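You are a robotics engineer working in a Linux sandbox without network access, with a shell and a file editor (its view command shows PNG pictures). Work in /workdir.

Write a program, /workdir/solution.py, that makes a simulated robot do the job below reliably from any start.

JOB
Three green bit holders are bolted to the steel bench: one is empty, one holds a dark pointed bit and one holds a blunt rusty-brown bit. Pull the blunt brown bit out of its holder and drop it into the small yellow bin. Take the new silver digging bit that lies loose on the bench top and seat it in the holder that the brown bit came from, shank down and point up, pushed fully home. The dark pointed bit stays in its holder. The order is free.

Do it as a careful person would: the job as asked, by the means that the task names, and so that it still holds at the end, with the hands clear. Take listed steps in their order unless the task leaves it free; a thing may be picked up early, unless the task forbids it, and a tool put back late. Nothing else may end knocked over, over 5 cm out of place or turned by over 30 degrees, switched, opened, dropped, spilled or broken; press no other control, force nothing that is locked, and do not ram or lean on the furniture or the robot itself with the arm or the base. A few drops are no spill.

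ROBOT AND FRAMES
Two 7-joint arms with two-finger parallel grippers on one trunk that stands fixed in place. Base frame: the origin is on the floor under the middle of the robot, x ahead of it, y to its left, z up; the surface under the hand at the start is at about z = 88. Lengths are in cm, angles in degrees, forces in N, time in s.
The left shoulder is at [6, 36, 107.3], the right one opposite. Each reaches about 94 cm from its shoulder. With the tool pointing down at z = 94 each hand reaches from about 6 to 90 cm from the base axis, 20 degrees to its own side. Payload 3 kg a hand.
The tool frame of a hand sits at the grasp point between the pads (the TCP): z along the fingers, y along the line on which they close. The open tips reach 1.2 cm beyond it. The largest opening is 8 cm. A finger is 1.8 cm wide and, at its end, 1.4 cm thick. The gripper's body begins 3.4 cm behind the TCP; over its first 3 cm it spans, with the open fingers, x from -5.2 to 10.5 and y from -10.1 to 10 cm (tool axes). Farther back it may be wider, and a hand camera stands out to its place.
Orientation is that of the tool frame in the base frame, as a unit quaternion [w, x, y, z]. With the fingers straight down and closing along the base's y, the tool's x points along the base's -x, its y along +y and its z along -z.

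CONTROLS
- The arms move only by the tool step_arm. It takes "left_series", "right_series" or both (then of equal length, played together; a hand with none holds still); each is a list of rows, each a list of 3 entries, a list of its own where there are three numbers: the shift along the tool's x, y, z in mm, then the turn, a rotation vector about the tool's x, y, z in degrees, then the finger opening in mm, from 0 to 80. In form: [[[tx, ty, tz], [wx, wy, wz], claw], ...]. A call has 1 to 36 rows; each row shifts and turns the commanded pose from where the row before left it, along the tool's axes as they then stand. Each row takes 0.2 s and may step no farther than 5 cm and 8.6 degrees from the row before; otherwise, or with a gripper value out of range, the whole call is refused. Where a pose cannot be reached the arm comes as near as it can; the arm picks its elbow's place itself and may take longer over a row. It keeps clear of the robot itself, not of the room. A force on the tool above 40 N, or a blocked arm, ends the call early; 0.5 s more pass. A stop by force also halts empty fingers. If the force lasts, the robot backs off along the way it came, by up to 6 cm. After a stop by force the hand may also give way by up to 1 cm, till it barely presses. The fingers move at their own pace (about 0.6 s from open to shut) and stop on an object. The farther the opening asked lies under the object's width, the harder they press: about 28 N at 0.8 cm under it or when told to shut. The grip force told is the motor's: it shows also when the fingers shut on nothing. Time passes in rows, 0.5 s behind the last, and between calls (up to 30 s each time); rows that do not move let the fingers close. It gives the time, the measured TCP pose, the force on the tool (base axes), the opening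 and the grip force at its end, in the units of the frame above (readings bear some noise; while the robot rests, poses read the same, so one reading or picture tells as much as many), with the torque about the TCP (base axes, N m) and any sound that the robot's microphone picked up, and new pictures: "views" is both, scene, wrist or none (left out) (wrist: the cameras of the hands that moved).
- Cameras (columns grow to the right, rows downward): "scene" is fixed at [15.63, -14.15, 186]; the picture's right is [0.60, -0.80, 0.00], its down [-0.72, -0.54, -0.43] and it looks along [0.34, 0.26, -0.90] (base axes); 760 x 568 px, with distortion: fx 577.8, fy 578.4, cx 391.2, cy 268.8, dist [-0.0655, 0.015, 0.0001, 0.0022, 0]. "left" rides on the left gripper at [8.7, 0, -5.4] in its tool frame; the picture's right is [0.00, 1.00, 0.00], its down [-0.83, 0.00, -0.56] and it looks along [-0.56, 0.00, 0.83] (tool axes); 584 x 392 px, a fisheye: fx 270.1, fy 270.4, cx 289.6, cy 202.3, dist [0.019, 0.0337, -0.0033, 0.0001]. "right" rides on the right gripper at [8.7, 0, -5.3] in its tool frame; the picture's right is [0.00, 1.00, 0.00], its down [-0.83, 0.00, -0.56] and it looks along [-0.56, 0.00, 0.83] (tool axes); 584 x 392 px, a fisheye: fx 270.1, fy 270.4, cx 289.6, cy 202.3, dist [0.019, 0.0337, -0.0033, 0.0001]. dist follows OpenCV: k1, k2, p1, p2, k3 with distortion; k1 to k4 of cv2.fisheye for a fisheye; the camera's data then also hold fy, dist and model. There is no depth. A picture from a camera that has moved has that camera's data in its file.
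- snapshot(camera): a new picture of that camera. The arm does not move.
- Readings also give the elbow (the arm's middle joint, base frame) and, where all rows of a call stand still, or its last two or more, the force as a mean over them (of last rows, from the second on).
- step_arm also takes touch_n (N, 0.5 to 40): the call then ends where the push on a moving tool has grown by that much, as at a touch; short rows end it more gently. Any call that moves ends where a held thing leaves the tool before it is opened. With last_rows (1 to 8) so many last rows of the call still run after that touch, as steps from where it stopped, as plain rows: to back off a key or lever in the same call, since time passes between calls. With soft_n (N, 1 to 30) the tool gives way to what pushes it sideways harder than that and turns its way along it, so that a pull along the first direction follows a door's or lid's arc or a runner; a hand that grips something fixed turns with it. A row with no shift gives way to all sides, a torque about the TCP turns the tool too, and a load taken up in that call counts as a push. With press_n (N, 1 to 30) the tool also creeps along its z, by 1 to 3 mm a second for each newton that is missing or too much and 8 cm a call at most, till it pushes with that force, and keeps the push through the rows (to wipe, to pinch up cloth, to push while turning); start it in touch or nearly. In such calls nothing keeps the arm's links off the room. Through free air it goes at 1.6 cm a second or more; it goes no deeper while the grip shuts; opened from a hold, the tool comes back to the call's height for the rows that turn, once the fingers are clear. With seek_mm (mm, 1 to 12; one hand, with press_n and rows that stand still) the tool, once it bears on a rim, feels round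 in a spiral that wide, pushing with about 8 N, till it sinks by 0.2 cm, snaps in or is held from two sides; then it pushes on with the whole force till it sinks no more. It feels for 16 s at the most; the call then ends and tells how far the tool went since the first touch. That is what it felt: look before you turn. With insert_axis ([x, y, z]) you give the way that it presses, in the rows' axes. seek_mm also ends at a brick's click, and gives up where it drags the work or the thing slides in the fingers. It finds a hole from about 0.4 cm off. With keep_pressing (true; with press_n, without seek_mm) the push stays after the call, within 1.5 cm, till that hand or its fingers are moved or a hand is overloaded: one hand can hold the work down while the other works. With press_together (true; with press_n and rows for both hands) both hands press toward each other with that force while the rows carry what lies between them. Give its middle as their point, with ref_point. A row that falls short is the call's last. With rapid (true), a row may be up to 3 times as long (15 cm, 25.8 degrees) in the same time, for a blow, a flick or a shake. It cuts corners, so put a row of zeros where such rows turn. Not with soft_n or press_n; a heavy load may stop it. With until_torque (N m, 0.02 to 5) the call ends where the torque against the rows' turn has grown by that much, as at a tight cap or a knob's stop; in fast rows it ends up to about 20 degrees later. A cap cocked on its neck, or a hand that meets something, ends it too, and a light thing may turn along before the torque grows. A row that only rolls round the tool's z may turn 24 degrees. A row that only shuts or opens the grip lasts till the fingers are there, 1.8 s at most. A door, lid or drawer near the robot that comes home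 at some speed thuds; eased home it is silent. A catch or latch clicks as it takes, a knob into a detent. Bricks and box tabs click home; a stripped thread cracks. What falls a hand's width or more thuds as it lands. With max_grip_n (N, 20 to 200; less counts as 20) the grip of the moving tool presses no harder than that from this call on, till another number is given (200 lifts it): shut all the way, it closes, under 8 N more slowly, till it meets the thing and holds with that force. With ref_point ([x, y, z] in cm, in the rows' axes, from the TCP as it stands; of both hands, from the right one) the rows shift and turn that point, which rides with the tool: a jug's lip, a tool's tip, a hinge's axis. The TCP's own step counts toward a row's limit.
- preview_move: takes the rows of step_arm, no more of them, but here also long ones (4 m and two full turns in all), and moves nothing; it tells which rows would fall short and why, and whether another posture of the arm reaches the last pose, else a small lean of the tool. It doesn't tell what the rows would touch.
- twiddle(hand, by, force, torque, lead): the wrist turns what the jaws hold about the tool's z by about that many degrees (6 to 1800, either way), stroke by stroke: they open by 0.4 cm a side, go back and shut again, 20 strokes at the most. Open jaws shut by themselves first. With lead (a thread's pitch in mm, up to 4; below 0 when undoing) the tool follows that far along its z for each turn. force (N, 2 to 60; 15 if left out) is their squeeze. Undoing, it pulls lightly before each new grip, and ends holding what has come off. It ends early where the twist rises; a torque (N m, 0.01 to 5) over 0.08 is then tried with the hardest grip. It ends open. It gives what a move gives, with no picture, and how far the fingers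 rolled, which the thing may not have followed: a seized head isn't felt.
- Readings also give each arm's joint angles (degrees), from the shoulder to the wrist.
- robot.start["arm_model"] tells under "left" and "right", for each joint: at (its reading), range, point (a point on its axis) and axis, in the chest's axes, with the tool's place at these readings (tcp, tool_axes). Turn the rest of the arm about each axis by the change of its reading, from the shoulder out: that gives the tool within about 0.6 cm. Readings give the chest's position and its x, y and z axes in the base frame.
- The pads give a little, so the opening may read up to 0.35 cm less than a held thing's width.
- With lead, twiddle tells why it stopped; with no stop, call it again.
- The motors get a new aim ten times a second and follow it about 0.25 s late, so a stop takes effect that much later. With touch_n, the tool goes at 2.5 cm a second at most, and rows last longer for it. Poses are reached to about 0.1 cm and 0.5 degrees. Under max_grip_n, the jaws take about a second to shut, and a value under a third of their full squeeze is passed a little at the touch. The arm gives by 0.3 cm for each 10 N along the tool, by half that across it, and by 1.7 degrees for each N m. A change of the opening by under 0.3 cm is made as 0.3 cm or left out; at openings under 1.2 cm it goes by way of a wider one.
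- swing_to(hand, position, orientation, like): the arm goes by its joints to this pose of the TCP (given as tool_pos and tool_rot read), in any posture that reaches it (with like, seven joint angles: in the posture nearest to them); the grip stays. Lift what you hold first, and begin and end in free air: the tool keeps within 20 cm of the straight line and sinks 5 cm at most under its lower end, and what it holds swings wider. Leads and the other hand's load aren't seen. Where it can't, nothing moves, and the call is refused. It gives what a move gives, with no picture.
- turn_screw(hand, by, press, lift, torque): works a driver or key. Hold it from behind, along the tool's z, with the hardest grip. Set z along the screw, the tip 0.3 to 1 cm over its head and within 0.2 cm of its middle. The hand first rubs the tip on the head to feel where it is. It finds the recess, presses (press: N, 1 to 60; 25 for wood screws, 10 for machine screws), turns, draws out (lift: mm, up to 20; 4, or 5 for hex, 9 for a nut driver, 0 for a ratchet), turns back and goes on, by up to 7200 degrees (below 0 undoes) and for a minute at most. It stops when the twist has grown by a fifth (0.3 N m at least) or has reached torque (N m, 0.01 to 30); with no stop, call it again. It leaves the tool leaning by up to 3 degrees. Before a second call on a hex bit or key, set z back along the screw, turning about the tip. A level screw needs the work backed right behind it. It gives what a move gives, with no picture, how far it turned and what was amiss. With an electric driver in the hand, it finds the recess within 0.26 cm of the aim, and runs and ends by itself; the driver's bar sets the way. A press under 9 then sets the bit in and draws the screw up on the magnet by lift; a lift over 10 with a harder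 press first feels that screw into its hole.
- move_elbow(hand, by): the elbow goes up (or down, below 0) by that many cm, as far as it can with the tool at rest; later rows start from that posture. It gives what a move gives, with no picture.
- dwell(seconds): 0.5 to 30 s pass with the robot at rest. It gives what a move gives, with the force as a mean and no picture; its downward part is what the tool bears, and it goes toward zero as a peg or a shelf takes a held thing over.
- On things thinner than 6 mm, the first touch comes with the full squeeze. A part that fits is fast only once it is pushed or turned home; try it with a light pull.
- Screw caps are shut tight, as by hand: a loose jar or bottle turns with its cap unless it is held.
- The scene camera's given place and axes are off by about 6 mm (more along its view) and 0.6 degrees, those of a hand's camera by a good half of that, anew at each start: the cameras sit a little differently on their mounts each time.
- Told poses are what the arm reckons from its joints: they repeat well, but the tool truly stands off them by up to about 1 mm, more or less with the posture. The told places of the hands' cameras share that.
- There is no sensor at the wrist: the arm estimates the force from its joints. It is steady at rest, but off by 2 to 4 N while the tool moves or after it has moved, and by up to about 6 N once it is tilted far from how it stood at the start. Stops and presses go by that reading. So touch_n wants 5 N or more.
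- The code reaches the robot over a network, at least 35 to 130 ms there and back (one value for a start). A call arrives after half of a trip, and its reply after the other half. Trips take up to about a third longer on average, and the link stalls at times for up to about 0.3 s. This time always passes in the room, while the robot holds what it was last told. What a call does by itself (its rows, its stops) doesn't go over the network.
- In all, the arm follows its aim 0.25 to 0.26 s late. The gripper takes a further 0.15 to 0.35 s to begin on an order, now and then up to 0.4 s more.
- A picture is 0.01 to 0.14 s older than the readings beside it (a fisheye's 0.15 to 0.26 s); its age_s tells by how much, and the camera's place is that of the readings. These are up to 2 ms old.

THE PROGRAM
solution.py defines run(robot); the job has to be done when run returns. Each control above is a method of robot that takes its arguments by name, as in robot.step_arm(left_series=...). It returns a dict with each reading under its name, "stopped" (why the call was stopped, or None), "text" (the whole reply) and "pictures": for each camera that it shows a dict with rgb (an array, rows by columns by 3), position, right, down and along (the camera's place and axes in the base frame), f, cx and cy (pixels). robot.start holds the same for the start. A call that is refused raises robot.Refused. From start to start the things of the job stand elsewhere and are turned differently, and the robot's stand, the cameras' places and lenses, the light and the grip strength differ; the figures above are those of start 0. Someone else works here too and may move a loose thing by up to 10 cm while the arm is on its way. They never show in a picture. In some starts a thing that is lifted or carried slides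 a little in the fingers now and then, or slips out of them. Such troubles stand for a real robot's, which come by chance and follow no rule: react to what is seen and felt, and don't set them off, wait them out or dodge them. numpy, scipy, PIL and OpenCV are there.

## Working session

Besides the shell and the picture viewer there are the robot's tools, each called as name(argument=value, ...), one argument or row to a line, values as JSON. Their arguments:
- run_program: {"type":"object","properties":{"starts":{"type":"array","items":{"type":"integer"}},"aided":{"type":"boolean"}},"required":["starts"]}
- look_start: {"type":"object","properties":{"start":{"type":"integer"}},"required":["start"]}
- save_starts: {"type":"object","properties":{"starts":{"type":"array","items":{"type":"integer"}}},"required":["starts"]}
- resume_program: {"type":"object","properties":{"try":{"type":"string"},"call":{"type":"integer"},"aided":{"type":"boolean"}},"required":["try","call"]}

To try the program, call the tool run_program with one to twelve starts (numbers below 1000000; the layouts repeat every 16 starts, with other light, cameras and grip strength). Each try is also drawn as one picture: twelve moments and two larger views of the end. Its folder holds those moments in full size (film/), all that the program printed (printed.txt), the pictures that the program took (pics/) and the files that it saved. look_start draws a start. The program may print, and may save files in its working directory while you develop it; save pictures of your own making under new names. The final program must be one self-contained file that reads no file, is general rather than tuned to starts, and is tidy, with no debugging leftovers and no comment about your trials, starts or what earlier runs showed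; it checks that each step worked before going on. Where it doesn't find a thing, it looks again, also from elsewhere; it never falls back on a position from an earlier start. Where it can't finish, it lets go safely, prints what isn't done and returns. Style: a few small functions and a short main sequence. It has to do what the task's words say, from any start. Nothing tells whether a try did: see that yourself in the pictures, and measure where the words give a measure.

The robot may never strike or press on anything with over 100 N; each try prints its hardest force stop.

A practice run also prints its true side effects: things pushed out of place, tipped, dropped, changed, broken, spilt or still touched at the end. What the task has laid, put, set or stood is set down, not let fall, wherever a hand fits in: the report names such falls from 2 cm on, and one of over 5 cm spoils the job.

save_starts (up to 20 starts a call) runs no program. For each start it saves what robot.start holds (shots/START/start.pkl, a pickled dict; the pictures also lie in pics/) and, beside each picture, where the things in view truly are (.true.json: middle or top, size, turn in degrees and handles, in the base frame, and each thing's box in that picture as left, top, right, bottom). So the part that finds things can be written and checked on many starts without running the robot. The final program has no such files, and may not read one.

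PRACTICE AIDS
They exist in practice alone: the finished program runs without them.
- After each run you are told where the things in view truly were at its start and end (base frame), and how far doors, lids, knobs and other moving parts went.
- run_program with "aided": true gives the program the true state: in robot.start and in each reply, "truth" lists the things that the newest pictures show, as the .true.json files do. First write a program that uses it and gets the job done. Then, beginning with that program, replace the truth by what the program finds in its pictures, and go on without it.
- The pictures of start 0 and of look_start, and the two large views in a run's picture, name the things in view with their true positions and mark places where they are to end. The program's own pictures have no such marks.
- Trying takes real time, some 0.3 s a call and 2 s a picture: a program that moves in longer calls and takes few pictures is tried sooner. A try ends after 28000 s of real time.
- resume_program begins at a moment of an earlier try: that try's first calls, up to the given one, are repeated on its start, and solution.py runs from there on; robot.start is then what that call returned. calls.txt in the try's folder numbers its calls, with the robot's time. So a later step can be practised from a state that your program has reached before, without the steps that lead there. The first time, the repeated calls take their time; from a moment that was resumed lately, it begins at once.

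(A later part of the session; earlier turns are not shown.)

```bash
cd /workdir && sed -n 1,420p solution.py
```

```text
"""Drop the blunt brown bit into the yellow bin and seat the new silver bit in its holder.

The left hand does the work. Lengths are in cm and angles in degrees, in the base frame.
"""
from collections import namedtuple
from contextlib import suppress
from itertools import chain, product
from operator import attrgetter

import cv2
import numpy as np
from scipy import ndimage
from scipy.optimize import least_squares
from scipy.spatial.distance import cdist
from scipy.spatial.transform import Rotation

X, Y, Z = np.eye(3)
BENCH_Z = 88.0
TRAVEL_Z = BENCH_Z + 17
SURVEY_Z = BENCH_Z + 35
PARK_Z = BENCH_Z + 48
SHOULDER = np.array([6.0, 36.0, 107.3])
ELBOW_UP = [0, -44, 0, 114, 0, 110, 0]  # joint angles of a parked arm
HAND_LENGTH = 20.7  # from the wrist joint to the TCP
CAMERA_AT, CAMERA_ALONG = np.array([8.7, 0, -5.4]), np.array([-0.56, 0, 0.83])
WARY_N = 12  # the touch that ends a move among things of unknown height
ATTEMPTS = 6

# Sizes of the things; heights count from the bench top.
BOLT_HEIGHT, HOLDER_HEIGHT, BIN_HEIGHT = 1.5, 4.7, 7.5
BOLT_SPACINGS = np.array([6.0, 7.0])  # on a holder's plate
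LYING_HEIGHT = 1.6  # of the collar's middle of a lying bit
STARTED_HEIGHT, HOME_HEIGHT = 7.8, 5.3  # of the collar's middle of the new bit in the holder
HALF_LENGTH = 4.1  # of the new bit, whose collar is in its middle

# Ranges of hue and saturation, and the least brightness as a share of the bench's.
COLOURS = {"green": (90, 128, 0.42, 1, 0.15), "brown": (13, 27, 0.36, 0.66, 0.15),
           "yellow": (35, 50, 0.66, 1, 0.15), "grey": (0, 360, 0, 0.2, 0.5),
           "silver": (0, 360, 0, 0.25, 0.15)}
LIGHT = np.array([0.38, 0.29, 0.88])  # roughly the way to the room's lamps

# A profile lists (length, radius) from the shank's end to the tip, with the collar at 0;
# `rests` are the slopes at which the bit can lie or stand; a match from above that is better
# than `clear_score` leaves no doubt.
Kind = namedtuple("Kind", "colour profile grip_at rests clear_score")
OLD = Kind("brown", np.array([
    (-4.05, 0), (-4.05, 0.97), (-0.3, 0.97), (-0.3, 1.75), (0.28, 1.75), (0.95, 1.3),
    (1.95, 0.95), (1.95, 0)]), grip_at=1.0, rests=(-89, -25, 11, 89), clear_score=1.2)
NEW = Kind("silver", np.array([
    (-4.05, 0), (-4.05, 0.95), (-0.15, 0.95), (-0.15, 1.76), (0.32, 1.76), (0.72, 1.19),
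    (2.9, 0.79), (2.9, 0.45), (4.05, 0)]), grip_at=0.0, rests=(-19, 0, 11), clear_score=0.8)

Bit = namedtuple("Bit", "centre axis score")  # the collar's middle and the way to the tip
Site = namedtuple("Site", "mouth heading overview")  # heading: across the holders' row
SCORE = attrgetter("score")


class Setback(Exception):
    """A step did not work out."""


# ---------------------------------------------------------------- geometry

def unit(v):
    return v / np.linalg.norm(v, axis=-1, keepdims=True)


def turn(axis, degrees):
    return Rotation.from_rotvec(axis * degrees, degrees=True).as_matrix()


def azimuth(v):
    return np.degrees(np.arctan2(v[1], v[0]))


def at_height(point, z):
    return np.array([point[0], point[1], z])


def apart(a, b):
    return np.hypot(a[0] - b[0], a[1] - b[1])


def tool(heading, lean=0):
    """Fingers down, camera on the side of `heading`; `lean` swings the fingers that way."""
    return turn(Z, heading) @ turn(X, 180) @ turn(Y, lean)


def twist(position, heading):
    """How far a heading turns the left wrist from the middle of its range."""
    return (heading - azimuth(position - SHOULDER) - 130 + 180) % 360 - 180


def outward(place):
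    return azimuth(place - SHOULDER)


def within_reach(places, site):
    x, y = places[..., 0], places[..., 1]
    return (apart((x, y), SHOULDER) < 82) & (x > site.mouth[0] - 6) & (y < SHOULDER[1])


def drawn_in(point, reach):
    """The point, moved toward the shoulder till it is within that reach."""
    return SHOULDER + (point - SHOULDER) * min(1, reach / apart(point, SHOULDER))


def way_up(point, top):
    """Waypoints from a point up to a height; high up, the arm does not reach as far out."""
    way = [at_height(point, TRAVEL_Z)] if point[2] < TRAVEL_Z - 2 else []
    if top > max(point[2], TRAVEL_Z) + 8:
        way.append(at_height(drawn_in(point, 64), top))
    return way


# ---------------------------------------------------------------- cameras

def project(pic, points):
    d, k = points - pic["position"], pic["dist"]
    x, y, z = d @ pic["right"], d @ pic["down"], d @ pic["along"]
    if pic["model"] == "fisheye":
        r = np.hypot(x, y) + 1e-9
        angle = np.arctan2(r, z)
        gain = angle * np.polyval([*k[::-1], 1], angle ** 2) / r
        u, v = x * gain, y * gain
    else:
        x, y = x / z, y / z
        r2 = x * x + y * y
        gain = np.polyval([k[4], k[1], k[0], 1], r2) + 2 * (k[2] * y + k[3] * x)
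        u, v = x * gain + k[3] * r2, y * gain + k[2] * r2
    return np.stack([pic["f"] * u + pic["cx"], pic["fy"] * v + pic["cy"]], -1)


def sample(image, pixels):
    return cv2.remap(np.float32(image), np.float32(pixels), None, cv2.INTER_LINEAR)


def blur(image, sigma):
    return cv2.GaussianBlur(image, (0, 0), sigma)


def view(pic, points):
    return sample(pic["rgb"], project(pic, points))


def level_grid(z, middle=(65, 5), half=45, pitch=0.2):
    """Points of a level square; by default it covers the left hand's reach."""
    span = np.arange(-half, half, pitch)
    x, y = np.meshgrid(middle[0] + span, middle[1] + span)
    return np.dstack([x, y, np.full_like(x, z)])


def remounted(pic, mount):
    """The picture with its camera shifted and turned along the camera's own axes."""
    axes = np.array([pic["right"], pic["down"], pic["along"]])
    right, down, along = Rotation.from_rotvec(mount[3:]).as_matrix().T @ axes
    return dict(pic, position=pic["position"] + mount[:3] @ axes,
                right=right, down=down, along=along)


def colour_mask(pic, colour):
    """The pixels of this colour, once the picture's colour cast is taken out."""
    rgb = blur(np.float32(pic["rgb"]), 0.7) + 1
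    high = rgb.max(2)
    grey = rgb[(high > 50) & (high < 240) & (rgb.min(2) > 0.72 * high)]
    if len(grey):
        rgb /= np.median(grey / grey.mean(1, keepdims=True), axis=0)
    hue, saturation, value = cv2.split(cv2.cvtColor(rgb, cv2.COLOR_RGB2HSV))
    h0, h1, s0, s1, darkest = COLOURS[colour]
    mask = (hue >= h0) & (hue <= h1) & (saturation >= s0) & (saturation <= s1)
    return np.float32(mask & (value > darkest * np.percentile(value, 65)))


def coloured(pic, colour, points):
    return sample(colour_mask(pic, colour), project(pic, points)) > 0.5


def blobs(mask, least):
    """The connected parts of a mask with at least that many cells, largest first."""
    labels, _ = ndimage.label(mask)
    sizes = np.bincount(labels.ravel())[1:]
    return [labels == i + 1 for i in np.argsort(-sizes) if sizes[i] >= least]


def hull(mask):
    corners = cv2.convexHull(cv2.findNonZero(np.uint8(mask)))
    return cv2.fillConvexPoly(np.zeros(mask.shape, np.uint8), corners, 1) > 0


def edge_field(rgb):
    """Edge directions as doubled-angle vectors, about as long for faint edges as for hard."""
    image = blur(np.log(np.float32(rgb) + 30), 0.9)
    field = ((cv2.Sobel(image, -1, 1, 0) + 1j * cv2.Sobel(image, -1, 0, 1)) ** 2).mean(2) / 64
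    field /= -np.sqrt((abs(field) + 1e-5) * (ndimage.maximum_filter(abs(field), 5) + 1.5e-4))
    return np.dstack([field.real, field.imag])


def doubled(directions):
    x, y = np.moveaxis(unit(directions), -1, 0)
    return np.stack([x * x - y * y, 2 * x * y], -1)


# ---------------------------------------------------------------- finding things

def find_holder(pic):
    """The mouth of the green holder that has something brown in it, or None."""
    grid = level_grid(BENCH_Z + HOLDER_HEIGHT + 1)
    green = coloured(pic, "green", grid)
    for blob in blobs(coloured(pic, "brown", grid), 80):
        around = ndimage.binary_dilation(blob, iterations=6) & ~blob
        if green[around].mean() > 0.35:
            return grid[blob].mean(0) - Z
    return None


def find_bin(pic):
    """The middle of the yellow thing with the bin's footprint, or None."""
    def outlines(grid):  # fingers in front of the bin may split it
        yellow = ndimage.binary_opening(coloured(pic, "yellow", grid), iterations=2)
        yellow &= np.any(blobs(yellow, 150), axis=0)
        groups = blobs(ndimage.binary_dilation(yellow, iterations=12), 2600)
        return [hull(yellow & group) for group in groups]

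    floor, rim = level_grid(BENCH_Z + 1), level_grid(BENCH_Z + BIN_HEIGHT - 1)
    for low, high in product(outlines(floor), outlines(rim)):
        if np.sum(low & high) > 2600:
            middle, sides, _ = cv2.minAreaRect(np.float32(floor[low & high][:, :2]))
            if 9 < min(sides) < 13 and 11.5 < max(sides) < 17:
                return at_height(middle, BENCH_Z)
    return None


def brown_in_bin(pic, place):
    grid = level_grid(BENCH_Z + 3, place, 10)
    yellow = coloured(pic, "yellow", grid)
    inside = yellow.any() and ndimage.binary_erosion(hull(yellow), iterations=2)
    return bool(blobs(coloured(pic, "brown", grid) & inside, 70))


def find_bolts(pic, mouth):
    """The bolt heads on the green plates round a holder."""
    grid = level_grid(BENCH_Z + BOLT_HEIGHT, mouth, 16, 0.05)
    green, grey = coloured(pic, "green", grid), coloured(pic, "grey", grid)
    return np.array([grid[blob].mean(0)
                     for blob in blobs(ndimage.binary_fill_holes(green) & ~green, 200)
                     if grey[blob].mean() > 0.4 and np.ptp(grid[blob], axis=0).max() < 2])


def match_bolts(pics, mouth):
    """The bolts' rough places; and for each picture, which of them it shows and where."""
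    bolts, views = np.zeros((0, 3)), []
    for pic in pics:
        seen = find_bolts(pic, mouth)
        if len(seen) < 2:
            continue
        gaps = (bolts[None] - seen[:, None]).reshape(-1, 3)
        moved = seen + max(gaps, default=0,
                           key=lambda gap: np.sum(cdist(gaps, [gap]) < 0.5) - np.linalg.norm(gap))
        bolts = np.vstack([bolts, moved[(cdist(moved, bolts) > 0.9).all(1)]])
        views.append((pic, cdist(moved, bolts).argmin(1), project(pic, seen)))
    if len(views) < len(pics) - 1:
        raise Setback("the holders' bolts were not seen")
    return bolts, views


def calibrate(pics, mouth):
    """The hand camera's mounting error and the holders' heading, from views of their bolts."""
    def misfit(x, sides=()):
        heads = np.c_[x[6:].reshape(-1, 2), bolts[:, 2]]
        errors = [(project(remounted(pic, x[:6]), heads[which]) - pixels).ravel()
                  for pic, which, pixels in views]
        stretch = [min(apart(*heads[side]) - BOLT_SPACINGS, key=abs) / 0.01 for side in sides]
        return np.concatenate(errors + [stretch, x[:3] / 0.35, x[3:6] / 0.006])

    bolts, views = match_bolts(pics, mouth)
    x = np.r_[np.zeros(6), bolts[:, :2].ravel()]
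    x = least_squares(misfit, x, loss="soft_l1", x_scale="jac").x
    heads = x[6:].reshape(-1, 2)
    sides = np.argwhere(np.triu(abs(cdist(heads, heads) - np.mean(BOLT_SPACINGS)) < 0.75))
    x = least_squares(misfit, x, loss="soft_l1", x_scale="jac", args=(sides,)).x
    headings = [(azimuth(a - b) + 45) % 90 - 45 for a, b in heads[sides]]
    return x[:6], np.median(headings or [0])


def facing(pic, centres, axes):
    """Frames of bits with x along them and z across the view, and the eye in the first."""
    sides = unit(np.cross(axes, pic["position"] - centres))
    frames = np.stack([axes, np.cross(sides, axes), sides], 1)
    return frames, frames[0] @ (pic["position"] - centres[0])


def in_sight(profile, eye, points):
    sight = points[:, None] + unit(eye - points)[:, None] * np.arange(0.1, 6, 0.1)[:, None]
    radius = np.interp(sight[..., 0], *profile.T) - 0.02
    return (np.hypot(sight[..., 1], sight[..., 2]) > radius).all(1)


def spokes(step):
    angle = np.arange(0, 2 * np.pi, step)
    return np.c_[0 * angle, np.cos(angle), np.sin(angle)]


def outline(profile, eye):
    """Points and directions of a bit's visible edges."""
    points, directions = [], []
    for before, (s, r), after in zip(profile, profile[1:], profile[2:]):
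        u, v = unit((s, r) - before), unit(after - (s, r))
        if u[0] * v[1] < u[1] * v[0]:  # a crease that runs round the bit
            out = spokes(0.15 / r)
            out = out[np.any([(out @ eye - r) * w[0] > (eye[0] - s) * w[1] for w in (u, v)], 0)]
            points.append(s * X + r * out)
            directions.append(np.cross(X, out))
        cos = (r + (eye[0] - s) * v[1] / v[0]) / eye[1] if v[0] else 1
        for side in (1, -1) if abs(cos) < 1 else ():  # the two flanks of a cone
            out = cos * Y + side * np.sqrt(1 - cos ** 2) * Z
            along = np.arange(0.07, np.linalg.norm(after - (s, r)), 0.15)[:, None]
            points.append(s * X + r * out + along * (v[0] * X + v[1] * out))
            directions.append(np.ones_like(along) * (v[0] * X + v[1] * out))
    points, directions = np.vstack(points), np.vstack(directions)
    seen = in_sight(profile, eye, points)
    return points[seen], directions[seen]


def surface(profile, eye):
    """Points and normals of a bit's visible surface."""
    rings = []
    for a, b in zip(profile, profile[1:]):
        v = unit(b - a)
        for s, r in a + np.arange(0.12, np.linalg.norm(b - a), 0.25)[:, None] * v:
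            out = spokes(0.25 / r)
            rings.append([s * X + r * out, v[0] * out - v[1] * X])
    points, normals = np.hstack(rings)
    seen = in_sight(profile, eye, points) & (normals @ unit(eye) > 0.15)
    return points[seen], normals[seen]


def shading(pic, kind, centres, axes):
    """Points on and round a bit, their expected contrast and weights, for poses near the first."""
    frames, eye = facing(pic, centres, axes)
    points, normals = surface(kind.profile, eye)
    around = level_grid(0, (0, 0), 6, 0.35).reshape(-1, 3) @ [unit(np.cross(Z, eye)), Z, eye]
    gap = cdist(unit(around - eye), unit(points - eye)).min(1) * np.linalg.norm(eye)
    near = (gap > 0.2) & (gap < 2)
    lit = frames @ unit(LIGHT + 0.5 * unit(pic["position"] - centres[0])) @ normals.T
    shadow = np.tile(np.interp(gap[near], (0, 1.6), (-0.45, 0)), (len(lit), 1))
    expected = np.c_[np.tanh(5 * (lit - 0.73)) if kind is NEW else np.ones_like(lit), shadow]
    weights = np.r_[normals @ unit(eye), np.ones(near.sum())]
    return (centres[:, None] + np.vstack([points, around[near]]) @ frames,
            expected - np.average(expected, 1, weights)[:, None], weights)


def contrast(pic, kind):
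    """From -1 to 1: how much brighter than the bench silver is, or where brown is."""
    colour, bench = colour_mask(pic, kind.colour), colour_mask(pic, "grey")
    if kind is OLD:
        return 1.3 * colour - 0.3
    light = np.log(np.float32(pic["rgb"]).mean(2) + 10)
    width = 2.3 * pic["f"] / (pic["position"][2] - BENCH_Z)
    ground = blur(light * bench, width) / (blur(bench, width) + 1e-6)
    return colour * np.tanh((light - ground) / 0.3)


def edge_match(pic, field, profile, centres, axes):
    """How well a bit's outline lies on the picture's edges, for poses near the first."""
    frames, eye = facing(pic, centres, axes)
    points, directions = outline(profile, eye)
    pixels = project(pic, centres[:, None] + points @ frames)
    onward = project(pic, centres[:, None] + (points + 0.01 * directions) @ frames) - pixels
    return (sample(field, pixels) * doubled(onward)).sum(2).mean(1)


def shade_match(pic, image, kind, centres, axes):
    points, expected, weights = shading(pic, kind, centres, axes)
    seen = sample(image, project(pic, points))
    return seen * expected @ weights / np.sqrt(
        (expected ** 2 @ weights) * ((seen ** 2 + 0.02) @ weights))


def fit_bit(pics, kind, guesses, shift, lean, on_bench=False):
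    """The pose near one of the guesses that fits the pictures best; shift and lean say how near."""
    def rate(centres, axes, spread):
        scores = 0
        for pic, field, image in zip(pics, fields, images):
            pixels = np.min(shift) * pic["f"] / np.linalg.norm(pic["position"] - centres[0])
            field = blur(field, max(0.8, 0.25 * spread * pixels))
            scores += edge_match(pic, field, kind.profile, centres, axes)
            scores += on_bench and shade_match(pic, image, kind, centres, axes)
        return scores / len(pics)

    def refine(centre, axis):
        best = np.zeros((1, 6))
        for spread in (1, 0.5, 0.35, 0.25, 0.17, 0.12, 0.08, 0.05, 0.03):
            x = np.vstack([best, rng.choice(best, 400) + spread * rng.normal(size=(400, 6))])
            centres, axes = centre + x[:, :3] * shift, unit(axis + x[:, 3:] * np.radians(lean))
            scores = rate(centres, axes, spread)
            order = np.argsort(0.004 * (x * x).sum(1) - scores)
            best = x[order[:20]]
        return Bit(centres[order[0]], axes[order[0]], scores[order[0]])

    rng, fields = np.random.default_rng(0), [edge_field(pic["rgb"]) for pic in pics]
    images = [on_bench and contrast(pic, kind) for pic in pics]
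    return max((refine(*guess[:2]) for guess in guesses), key=SCORE)


def without_shank(kind):
    return kind._replace(profile=kind.profile[2:])


def fit_standing(pics, kind, site):
    """The bit that stands or leans in the holder, or None."""
    guesses = [(site.mouth + up * Z, Z) for up in (0.6, 1.4, 2.2, 3)]
    bit = fit_bit(pics, without_shank(kind), guesses, 0.6, 4)
    core = bit.centre + np.arange(0, kind.profile[-1, 0] - 1, 0.3)[:, None, None] * bit.axis
    share = np.mean([coloured(pic, kind.colour, core + 0.5 * np.array([X, Y, -X, -Y]))
                     for pic in pics])
    return bit if bit.score > 0.25 and share > 0.7 else None


def heights(kind, axis):
    """Of a bit's lowest and highest point, counted from its collar's middle."""
```

```bash
cd /workdir && sed -n 420,830p solution.py
```

```text
    """Of a bit's lowest and highest point, counted from its collar's middle."""
    along, across = (kind.profile * [axis[2], np.hypot(*axis[:2])]).T
    return min(along - across), max(along + across)


def rest_pose(kind, place, heading, slope):
    axis = turn(Z, heading) @ turn(Y, -slope) @ X
    return at_height(place, BENCH_Z - heights(kind, axis)[0]), axis


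def fit_loose(pics, kind, bit, shift, lean):
    """The bit on the bench near this pose, whichever way round it rests."""
    guesses = [rest_pose(kind, bit.centre, azimuth(bit.axis) + by, slope)
               for by, slope in product((0, 180), kind.rests)]
    return fit_bit(pics, kind, [bit] + guesses, shift, lean, on_bench=True)


def resting_bits(pic, kind, middle, half):
    """The poses in a square of the bench that look like a bit at rest."""
    grid = level_grid(BENCH_Z + LYING_HEIGHT, middle, half)
    image, poses, scores = sample(contrast(pic, kind), project(pic, grid)), [], []
    for slope, heading in product(kind.rests, range(0, 360, 12)):
        centre, axis = rest_pose(kind, middle, heading, slope)
        (points,), (expected,), weights = shading(pic, kind, centre[None], axis[None])
        rays = points - pic["position"]
        cells = (points + rays * (grid[0, 0, 2] - points[:, 2:]) / rays[:, 2:] - centre).T
        pattern, window = (np.histogram2d(cells[1], cells[0], np.arange(-7.1, 7.2, 0.2),
                                          weights=w)[0] for w in (weights * expected, weights))
        scores.append(cv2.filter2D(image, -1, pattern) / np.sqrt(
            expected ** 2 @ weights * cv2.filter2D(image ** 2 + 0.02, -1, window)))
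        poses.append((centre[2], axis))
    top, best = np.max(scores, 0), np.argmax(scores, 0)
    peaks = (top == ndimage.maximum_filter(top, 13)) & (top > 0.5)
    return [Bit(at_height(place, poses[i][0]), poses[i][1], score)
            for place, i, score in zip(grid[peaks], best[peaks], top[peaks])]


def free_spot(site):
    """The barest place of the bench top on the left hand's side."""
    grid = level_grid(BENCH_Z)
    bare = ndimage.median_filter(coloured(site.overview, "grey", grid), 5)
    room = ndimage.distance_transform_edt(bare & within_reach(grid, site) & (grid[..., 1] > 0))
    return grid[np.unravel_index(room.argmax(), room.shape)]


# ---------------------------------------------------------------- the arm

class Arm:
    def __init__(self, robot, side):
        self.robot, self.side, self.reading = robot, side, robot.start
        self.claw, self.holding, self.mount = 60, False, np.zeros(6)

    @property
    def position(self):
        return np.array(self.reading[self.side + "_tool_pos"])

    @property
    def rotation(self):
        return Rotation.from_quat(np.roll(self.reading[self.side + "_tool_rot"], -1)).as_matrix()

    def in_tool_frame(self, bit):
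        return Bit(*np.array([bit.centre - self.position, bit.axis]) @ self.rotation, bit.score)

    def play(self, rows, **options):
        """Run rows of (shift, turn); True if they were stopped early."""
        series = [[list(shift), list(spin), self.claw] for shift, spin in np.array(rows).tolist()]
        for first in range(0, len(series), 36):
            options[self.side + "_series"] = series[first:first + 36]
            try:
                self.reading = self.robot.step_arm(**options)
            except self.robot.Refused as refusal:
                raise Setback(f"a move was refused ({refusal})") from refusal
            if self.holding and self.reading[self.side + "_width"] < 1.2:
                self.claw, self.holding = 55, False
                raise Setback("the bit is not in the fingers")
            if self.reading["stopped"]:
                return True
        return False

    def move(self, position, rotation=None, speed=16, **options):
        """Go straight to a pose; with touch_n, True if it ended at a touch."""
        start, way = self.rotation, position - self.position
        spin = Rotation.from_matrix(np.eye(3) if rotation is None else start.T @ rotation)
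        spin = spin.as_rotvec(degrees=True)
        count = int(max(np.linalg.norm(way) / (0.2 * speed), np.linalg.norm(spin) / 8)) + 1
        stopped = self.play([(10 * way @ start @ turn(spin, i / count) / count, spin / count)
                             for i in range(count)], **options)
        if not options and (stopped or np.linalg.norm(position - self.position) > 2):
            raise Setback(self.reading["stopped"] or "a place is out of reach")
        return stopped

    def travel(self, position, rotation, **options):
        """Like move, but up, across and down, and turning within the wrist's range."""
        top = min(max(position[2], self.position[2]), SURVEY_Z)
        for point in way_up(self.position, top):
            self.move(point)
        way = way_up(position, top)[::-1] + [position]
        heading = azimuth(self.rotation[:, 1]) + 90
        by = twist(way[0], azimuth(rotation[:, 1]) + 90) - twist(self.position, heading)
        if abs(by) > 120:
            self.move((self.position + way[0]) / 2, tool(heading + by / 2), **options)
        return any(self.move(point, rotation, **options) for point in way)

    def hold_still(self, rows=1, **options):
        return self.play(np.zeros((rows, 2, 3)), **options)

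    def grasp(self):
        self.claw, self.holding = 0, True
        self.hold_still(2)

    def release(self, opening=55):
        self.claw, self.holding = float(opening), False
        self.hold_still(2)

    def park(self):
        """Go out of the scene camera's way and set the elbow upright."""
        place = [32, 34 if self.side == "left" else -34, PARK_Z]
        self.travel(np.array(place), tool(180))
        with suppress(self.robot.Refused):
            self.reading = self.robot.swing_to(hand=self.side, position=place,
                                               orientation=[0, 0, 1, 0], like=ELBOW_UP)

    def look(self, camera=None):
        """A picture, taken once the arm has come to rest."""
        self.reading = self.robot.dwell(seconds=0.5)
        pic = self.robot.snapshot(camera=camera or self.side)["pictures"][camera or self.side]
        return pic if camera else remounted(pic, self.mount)

    def look_at(self, point, heading, lean, distance):
        rotation = tool(heading, lean)
        self.travel(point - rotation @ (CAMERA_AT + distance * CAMERA_ALONG), rotation)
        return self.look()

    def look_down(self, place):
        """A picture from straight above, with the hand over everything on the bench."""
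        heading = outward(place) + np.interp(apart(place, SHOULDER), (55, 76), (90, 10))
        return self.look_at(at_height(drawn_in(place, 76), BENCH_Z), heading, 34, 44)

    def surveys(self):
        """Pictures of the bench from one viewpoint after another."""
        self.park()
        yield self.look("scene")
        for place in ((42, 15), (45, -5), (68, -2), (68, 22)):
            yield self.look_down(at_height(place, BENCH_Z))

    def search(self, finder, name, *pics):
        for pic in chain(pics, self.surveys()):
            found = finder(pic)
            if found is not None:
                return found
        raise Setback(f"the {name} was not found")


# ---------------------------------------------------------------- the steps

def measure_site(arm, again):
    """Find the brown bit's holder and calibrate the hand camera on its bolts."""
    arm.park()
    arm.mount, overview = np.zeros(6), arm.look("scene")
    mouth = arm.search(find_holder, "holder with the brown bit", overview)
    pics = [arm.look_at(mouth + 3 * Z if again else mouth, *view) for view in
            ((180, 30, 28), (180, 0, 17), (90, 15, 21), (0, 20, 25), (0, 0, 17))]
    arm.mount, heading = calibrate(pics, mouth)
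    pics = [remounted(pic, arm.mount) for pic in pics]
    site = Site(arm.search(find_holder, "holder with the brown bit", *pics), heading, overview)
    bit = fit_standing(pics, OLD, site)
    if not bit:
        raise Setback("the brown bit was not seen from close by")
    return site._replace(mouth=at_height(bit.centre, site.mouth[2]))


def look_in_holder(arm, kind, site):
    pics = [arm.look_at(site.mouth + 2 * Z, site.heading + by, 0, 17) for by in (0, 90)]
    return fit_standing(pics, kind, site)


def find_loose(arm, kind, site):
    """Look for a loose bit all over the bench, and at each likely place from straight above."""
    tried, best = [site.mouth], Bit(None, None, 0)
    for pic in arm.surveys():
        height = pic["position"][2] - BENCH_Z
        middle = pic["position"] - pic["along"] * height / pic["along"][2]
        for guess in sorted(resting_bits(pic, kind, middle, 0.55 * height), key=SCORE)[::-1]:
            place = guess.centre
            if within_reach(place, site) and min(apart(place, old) for old in tried) > 3:
                tried.append(place)
                above = arm.look_down(place)
                for bit in resting_bits(above, kind, place, 9) or [guess]:
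                    bit = fit_loose([above], kind, bit, [0.3, 0.3, 0.1], [5, 5, 1])
                    best = max(best, bit, key=SCORE)
                if best.score > kind.clear_score:
                    return best
    if best.score < 0.9 * kind.clear_score:
        raise Setback(f"the {kind.colour} bit was not found")
    return best


def grip_point(kind, bit):
    """On the bit's axis, with the palm clear of the bit and the tips clear of the bench."""
    point, top = bit.centre + kind.grip_at * bit.axis, bit.centre[2] + heights(kind, bit.axis)[1]
    return at_height(point, max(point[2], top - 3.2, BENCH_Z + LYING_HEIGHT))


def grip_rotations(kind, bit, site):
    """Ways to take a loose bit, best first: camera on the side of the tip, square to the axis."""
    dip = -np.degrees(np.arcsin(bit.axis[2]))
    heading = azimuth(bit.axis) if abs(dip) < 70 else site.heading
    ways = [(heading, -dip)] if kind is NEW and 5 < dip < 25 else []
    ways += [(heading + skew + flip, 0) for skew in (0, 30, -30, 55, -55) for flip in (0, 180)]
    return [tool(*way) for way in ways if abs(twist(bit.centre, way[0])) < 152]


def pick_up(arm, kind, bit, site):
    """Lift a bit, after a last look at it from close by; gives its pose in the tool's frame."""
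    for rotation in grip_rotations(kind, bit, site):
        if arm.travel(grip_point(kind, bit) + 11 * Z, rotation, touch_n=WARY_N):
            arm.move(arm.position + 3 * Z)
            continue
        arm.release(min(80, 55 + 35 * (bit.axis @ rotation[:, 1]) ** 2))
        first = arm.look()
        if arm.move(grip_point(kind, bit) + 4 * Z, rotation, touch_n=9):
            continue
        if apart(bit.centre, site.mouth) > 2:
            bit = fit_loose([first, arm.look()], kind, bit, 0.3, 5)
            if bit.score < 0.8 * kind.clear_score:
                raise Setback(f"the {kind.colour} bit is no longer where it was seen")
        point = grip_point(kind, bit)
        arm.move(point, rotation, touch_n=9)
        if arm.position[2] < point[2] + 0.9:
            arm.grasp()
            held = arm.in_tool_frame(bit)
            arm.move(arm.position + 4.5 * Z, speed=5)
            return held
    raise Setback(f"the hand has no room round the {kind.colour} bit")


def set_down(arm, site):
    """Lay the held bit on a bare part of the bench."""
    spot = free_spot(site)
    arm.travel(spot + 10 * Z, tool(outward(spot) + 40), touch_n=WARY_N)
    arm.move(spot + (LYING_HEIGHT - 0.2) * Z, speed=2, touch_n=6)
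    arm.release()


def pull_out(arm, site):
    head = site.mouth + 1.6 * Z
    arm.travel(head + 6 * Z, tool(site.heading))
    if arm.move(head, tool(site.heading), touch_n=10) and arm.position[2] > head[2] + 0.5:
        raise Setback("the fingers did not get round the brown bit")
    arm.grasp()
    arm.move(head + 4.5 * Z, speed=2.5)


def hover_over_bin(arm, place):
    """Follow the bin till the hand is over it, leaning out if it is far; gives the last view."""
    for _ in range(ATTEMPTS):
        lean = np.interp(apart(place, SHOULDER), (72, 85, 92), (0, 32, 58))
        rotation = tool(outward(place), lean)
        arm.travel(at_height(place - 2 * rotation[:, 2], TRAVEL_Z + 1), rotation)
        pic = arm.look()
        seen = find_bin(pic)
        if seen is not None and apart(seen, place) < 1.5:
            return seen, pic
        place = arm.search(find_bin, "yellow bin") if seen is None else seen
    raise Setback("the hand did not get over the bin")


def lies_in_bin(arm, place):
    place, pic = hover_over_bin(arm, place)
    return brown_in_bin(pic, place) or brown_in_bin(arm.look_down(place), place)


def discard_old_bit(arm, site, again):
    place = arm.search(find_bin, "yellow bin", site.overview)
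    if not again:
        pull_out(arm, site)
    elif not arm.holding:
        bit = look_in_holder(arm, OLD, site)
        if not bit and lies_in_bin(arm, place):
            return
        pick_up(arm, OLD, bit or find_loose(arm, OLD, site), site)
    place, _ = hover_over_bin(arm, place)
    lowest_edge = arm.rotation[2] @ [-5.2, 0, -3.4]
    arm.move(at_height(place - 2 * arm.rotation[:, 2], BENCH_Z + BIN_HEIGHT + 2 - lowest_edge),
             touch_n=10)
    arm.release(45)
    if not lies_in_bin(arm, place):
        raise Setback("the brown bit is not seen in the bin")


def aim_at_holder(held, site, gap):
    """The tool's pose that holds the bit upright with its shank `gap` over the holder."""
    if held.axis[0] < -0.15 or abs(held.axis[1]) > 0.2 or held.axis[2] > 0.12:
        raise Setback("the silver bit needs another grip")
    heading = site.heading
    while apart(site.mouth - HAND_LENGTH * turn(Z, heading) @ X, SHOULDER) < 28 and heading < 90:
        heading += 1  # the elbow folds no farther
    rotation = tool(heading, np.degrees(np.arctan2(held.axis[0], -held.axis[2])))
    rotation = Rotation.align_vectors([Z], [rotation @ held.axis])[0].as_matrix() @ rotation
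    return site.mouth + (HALF_LENGTH + gap) * Z - rotation @ held.centre, rotation


def look_in_hand(arm, held, kind=NEW):
    """The new bit's pose in the tool's frame; it may have slid or turned since `held`."""
    pic, rotation, guesses = arm.look(), arm.rotation, []
    pinch = held.centre - held.axis * (held.centre @ held.axis)
    for along, *tips in product((1, -0.1, -1.2, -2.3), (-0.35, 0, 0.35), (-0.35, 0, 0.35)):
        axis = rotation @ unit(held.axis + tips[0] * Y + tips[1] * np.cross(Y, held.axis))
        guesses.append((arm.position + rotation @ (pinch * [1, 0, 1]) + along * axis, axis))
    bit = fit_bit([pic], kind, guesses, 0.4, 8)
    if bit.score < 0.3:
        raise Setback("the silver bit is not seen between the fingers")
    return arm.in_tool_frame(bit)


def feels_caught(arm):
    """Whether the held bit meets a wall when the hand goes a little to the side."""
    start = arm.position
    caught = arm.move(start + 0.8 * arm.rotation[:, 1], speed=0.6, touch_n=6)
    arm.move(start, speed=2)
    return caught


def insert(arm, held, site):
    """Start the shank in the holder, far enough for the bit to stand there."""
    def depth():
        return site.mouth[2] + HALF_LENGTH - (arm.position + arm.rotation @ held.centre)[2]

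    arm.travel(*aim_at_holder(held, site, 4))
    held = look_in_hand(arm, held)
    for _ in range(3):
        arm.move(*aim_at_holder(held, site, 1.5), speed=6)
        held = look_in_hand(arm, held)
        arm.move(*aim_at_holder(held, site, 0.6), speed=6)
        arm.move(*aim_at_holder(held, site, -1.9), speed=1.5, touch_n=8)
        if depth() < 1:
            arm.hold_still(3, press_n=8, seek_mm=6, insert_axis=list(-held.axis))
        held = look_in_hand(arm, held, without_shank(NEW))
        if depth() > 1 and feels_caught(arm):
            arm.release()
            return
    raise Setback("the shank did not enter the holder")


def stands_in(bit, site, height):
    """Whether a bit is upright in the holder, with its collar under that height."""
    return (bit and apart(bit.centre, site.mouth) < 0.5 and bit.axis[2] > 0.99
            and bit.centre[2] < BENCH_Z + height)


def stand_new_bit(arm, site, again):
    if arm.holding:
        set_down(arm, site)
    bit = again and look_in_holder(arm, NEW, site)
    if not stands_in(bit, site, STARTED_HEIGHT):
        insert(arm, pick_up(arm, NEW, bit or find_loose(arm, NEW, site), site), site)
        if not stands_in(look_in_holder(arm, NEW, site), site, STARTED_HEIGHT):
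            raise Setback("the silver bit is not seen standing in the holder")


def press_home(arm, site, again):
    """Push on the collar with both fingertips, also crosswise to level it; check its height."""
    on_collar, snapped = at_height(site.mouth, BENCH_Z + HOME_HEIGHT + 1.7), False
    for by in (90, 0):
        arm.travel(on_collar + 3.2 * Z, tool(site.heading + by))
        arm.release(27)
        arm.move(on_collar - 1.5 * Z, speed=0.7, touch_n=36 if again else 31)
        snapped |= "snap" in arm.reading["text"]
        arm.release()
    if not snapped and not again:
        raise Setback("the silver bit was not heard to snap home")
    if not stands_in(look_in_holder(arm, NEW, site), site, HOME_HEIGHT + 0.2):
        raise Setback("the silver bit is not seen fully home")


def keep_trying(step, *args):
    for attempt in range(ATTEMPTS - 1):
        try:
            return step(*args, again=attempt > 0)
        except Setback as setback:
            print(f"Trying again: {setback}.")
    return step(*args, again=True)


def run(robot):
    arm, other, site = Arm(robot, "left"), Arm(robot, "right"), None
    to_do = {discard_old_bit: "dropping the brown bit into the bin",
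             stand_new_bit: "standing the silver bit in the holder",
             press_home: "pushing the silver bit home"}
    try:
        other.move(at_height(other.position, PARK_Z - 6))
        other.park()
        site = keep_trying(measure_site, arm)
        for step in list(to_do):
            keep_trying(step, arm, site)
            del to_do[step]
        print("Done.")
    except Setback as setback:
        print(f"Stopped: {setback}. Not done: {', '.join(to_do.values())}.")
    with suppress(Setback):
        if arm.holding:
            set_down(arm, site)
        arm.park()
```

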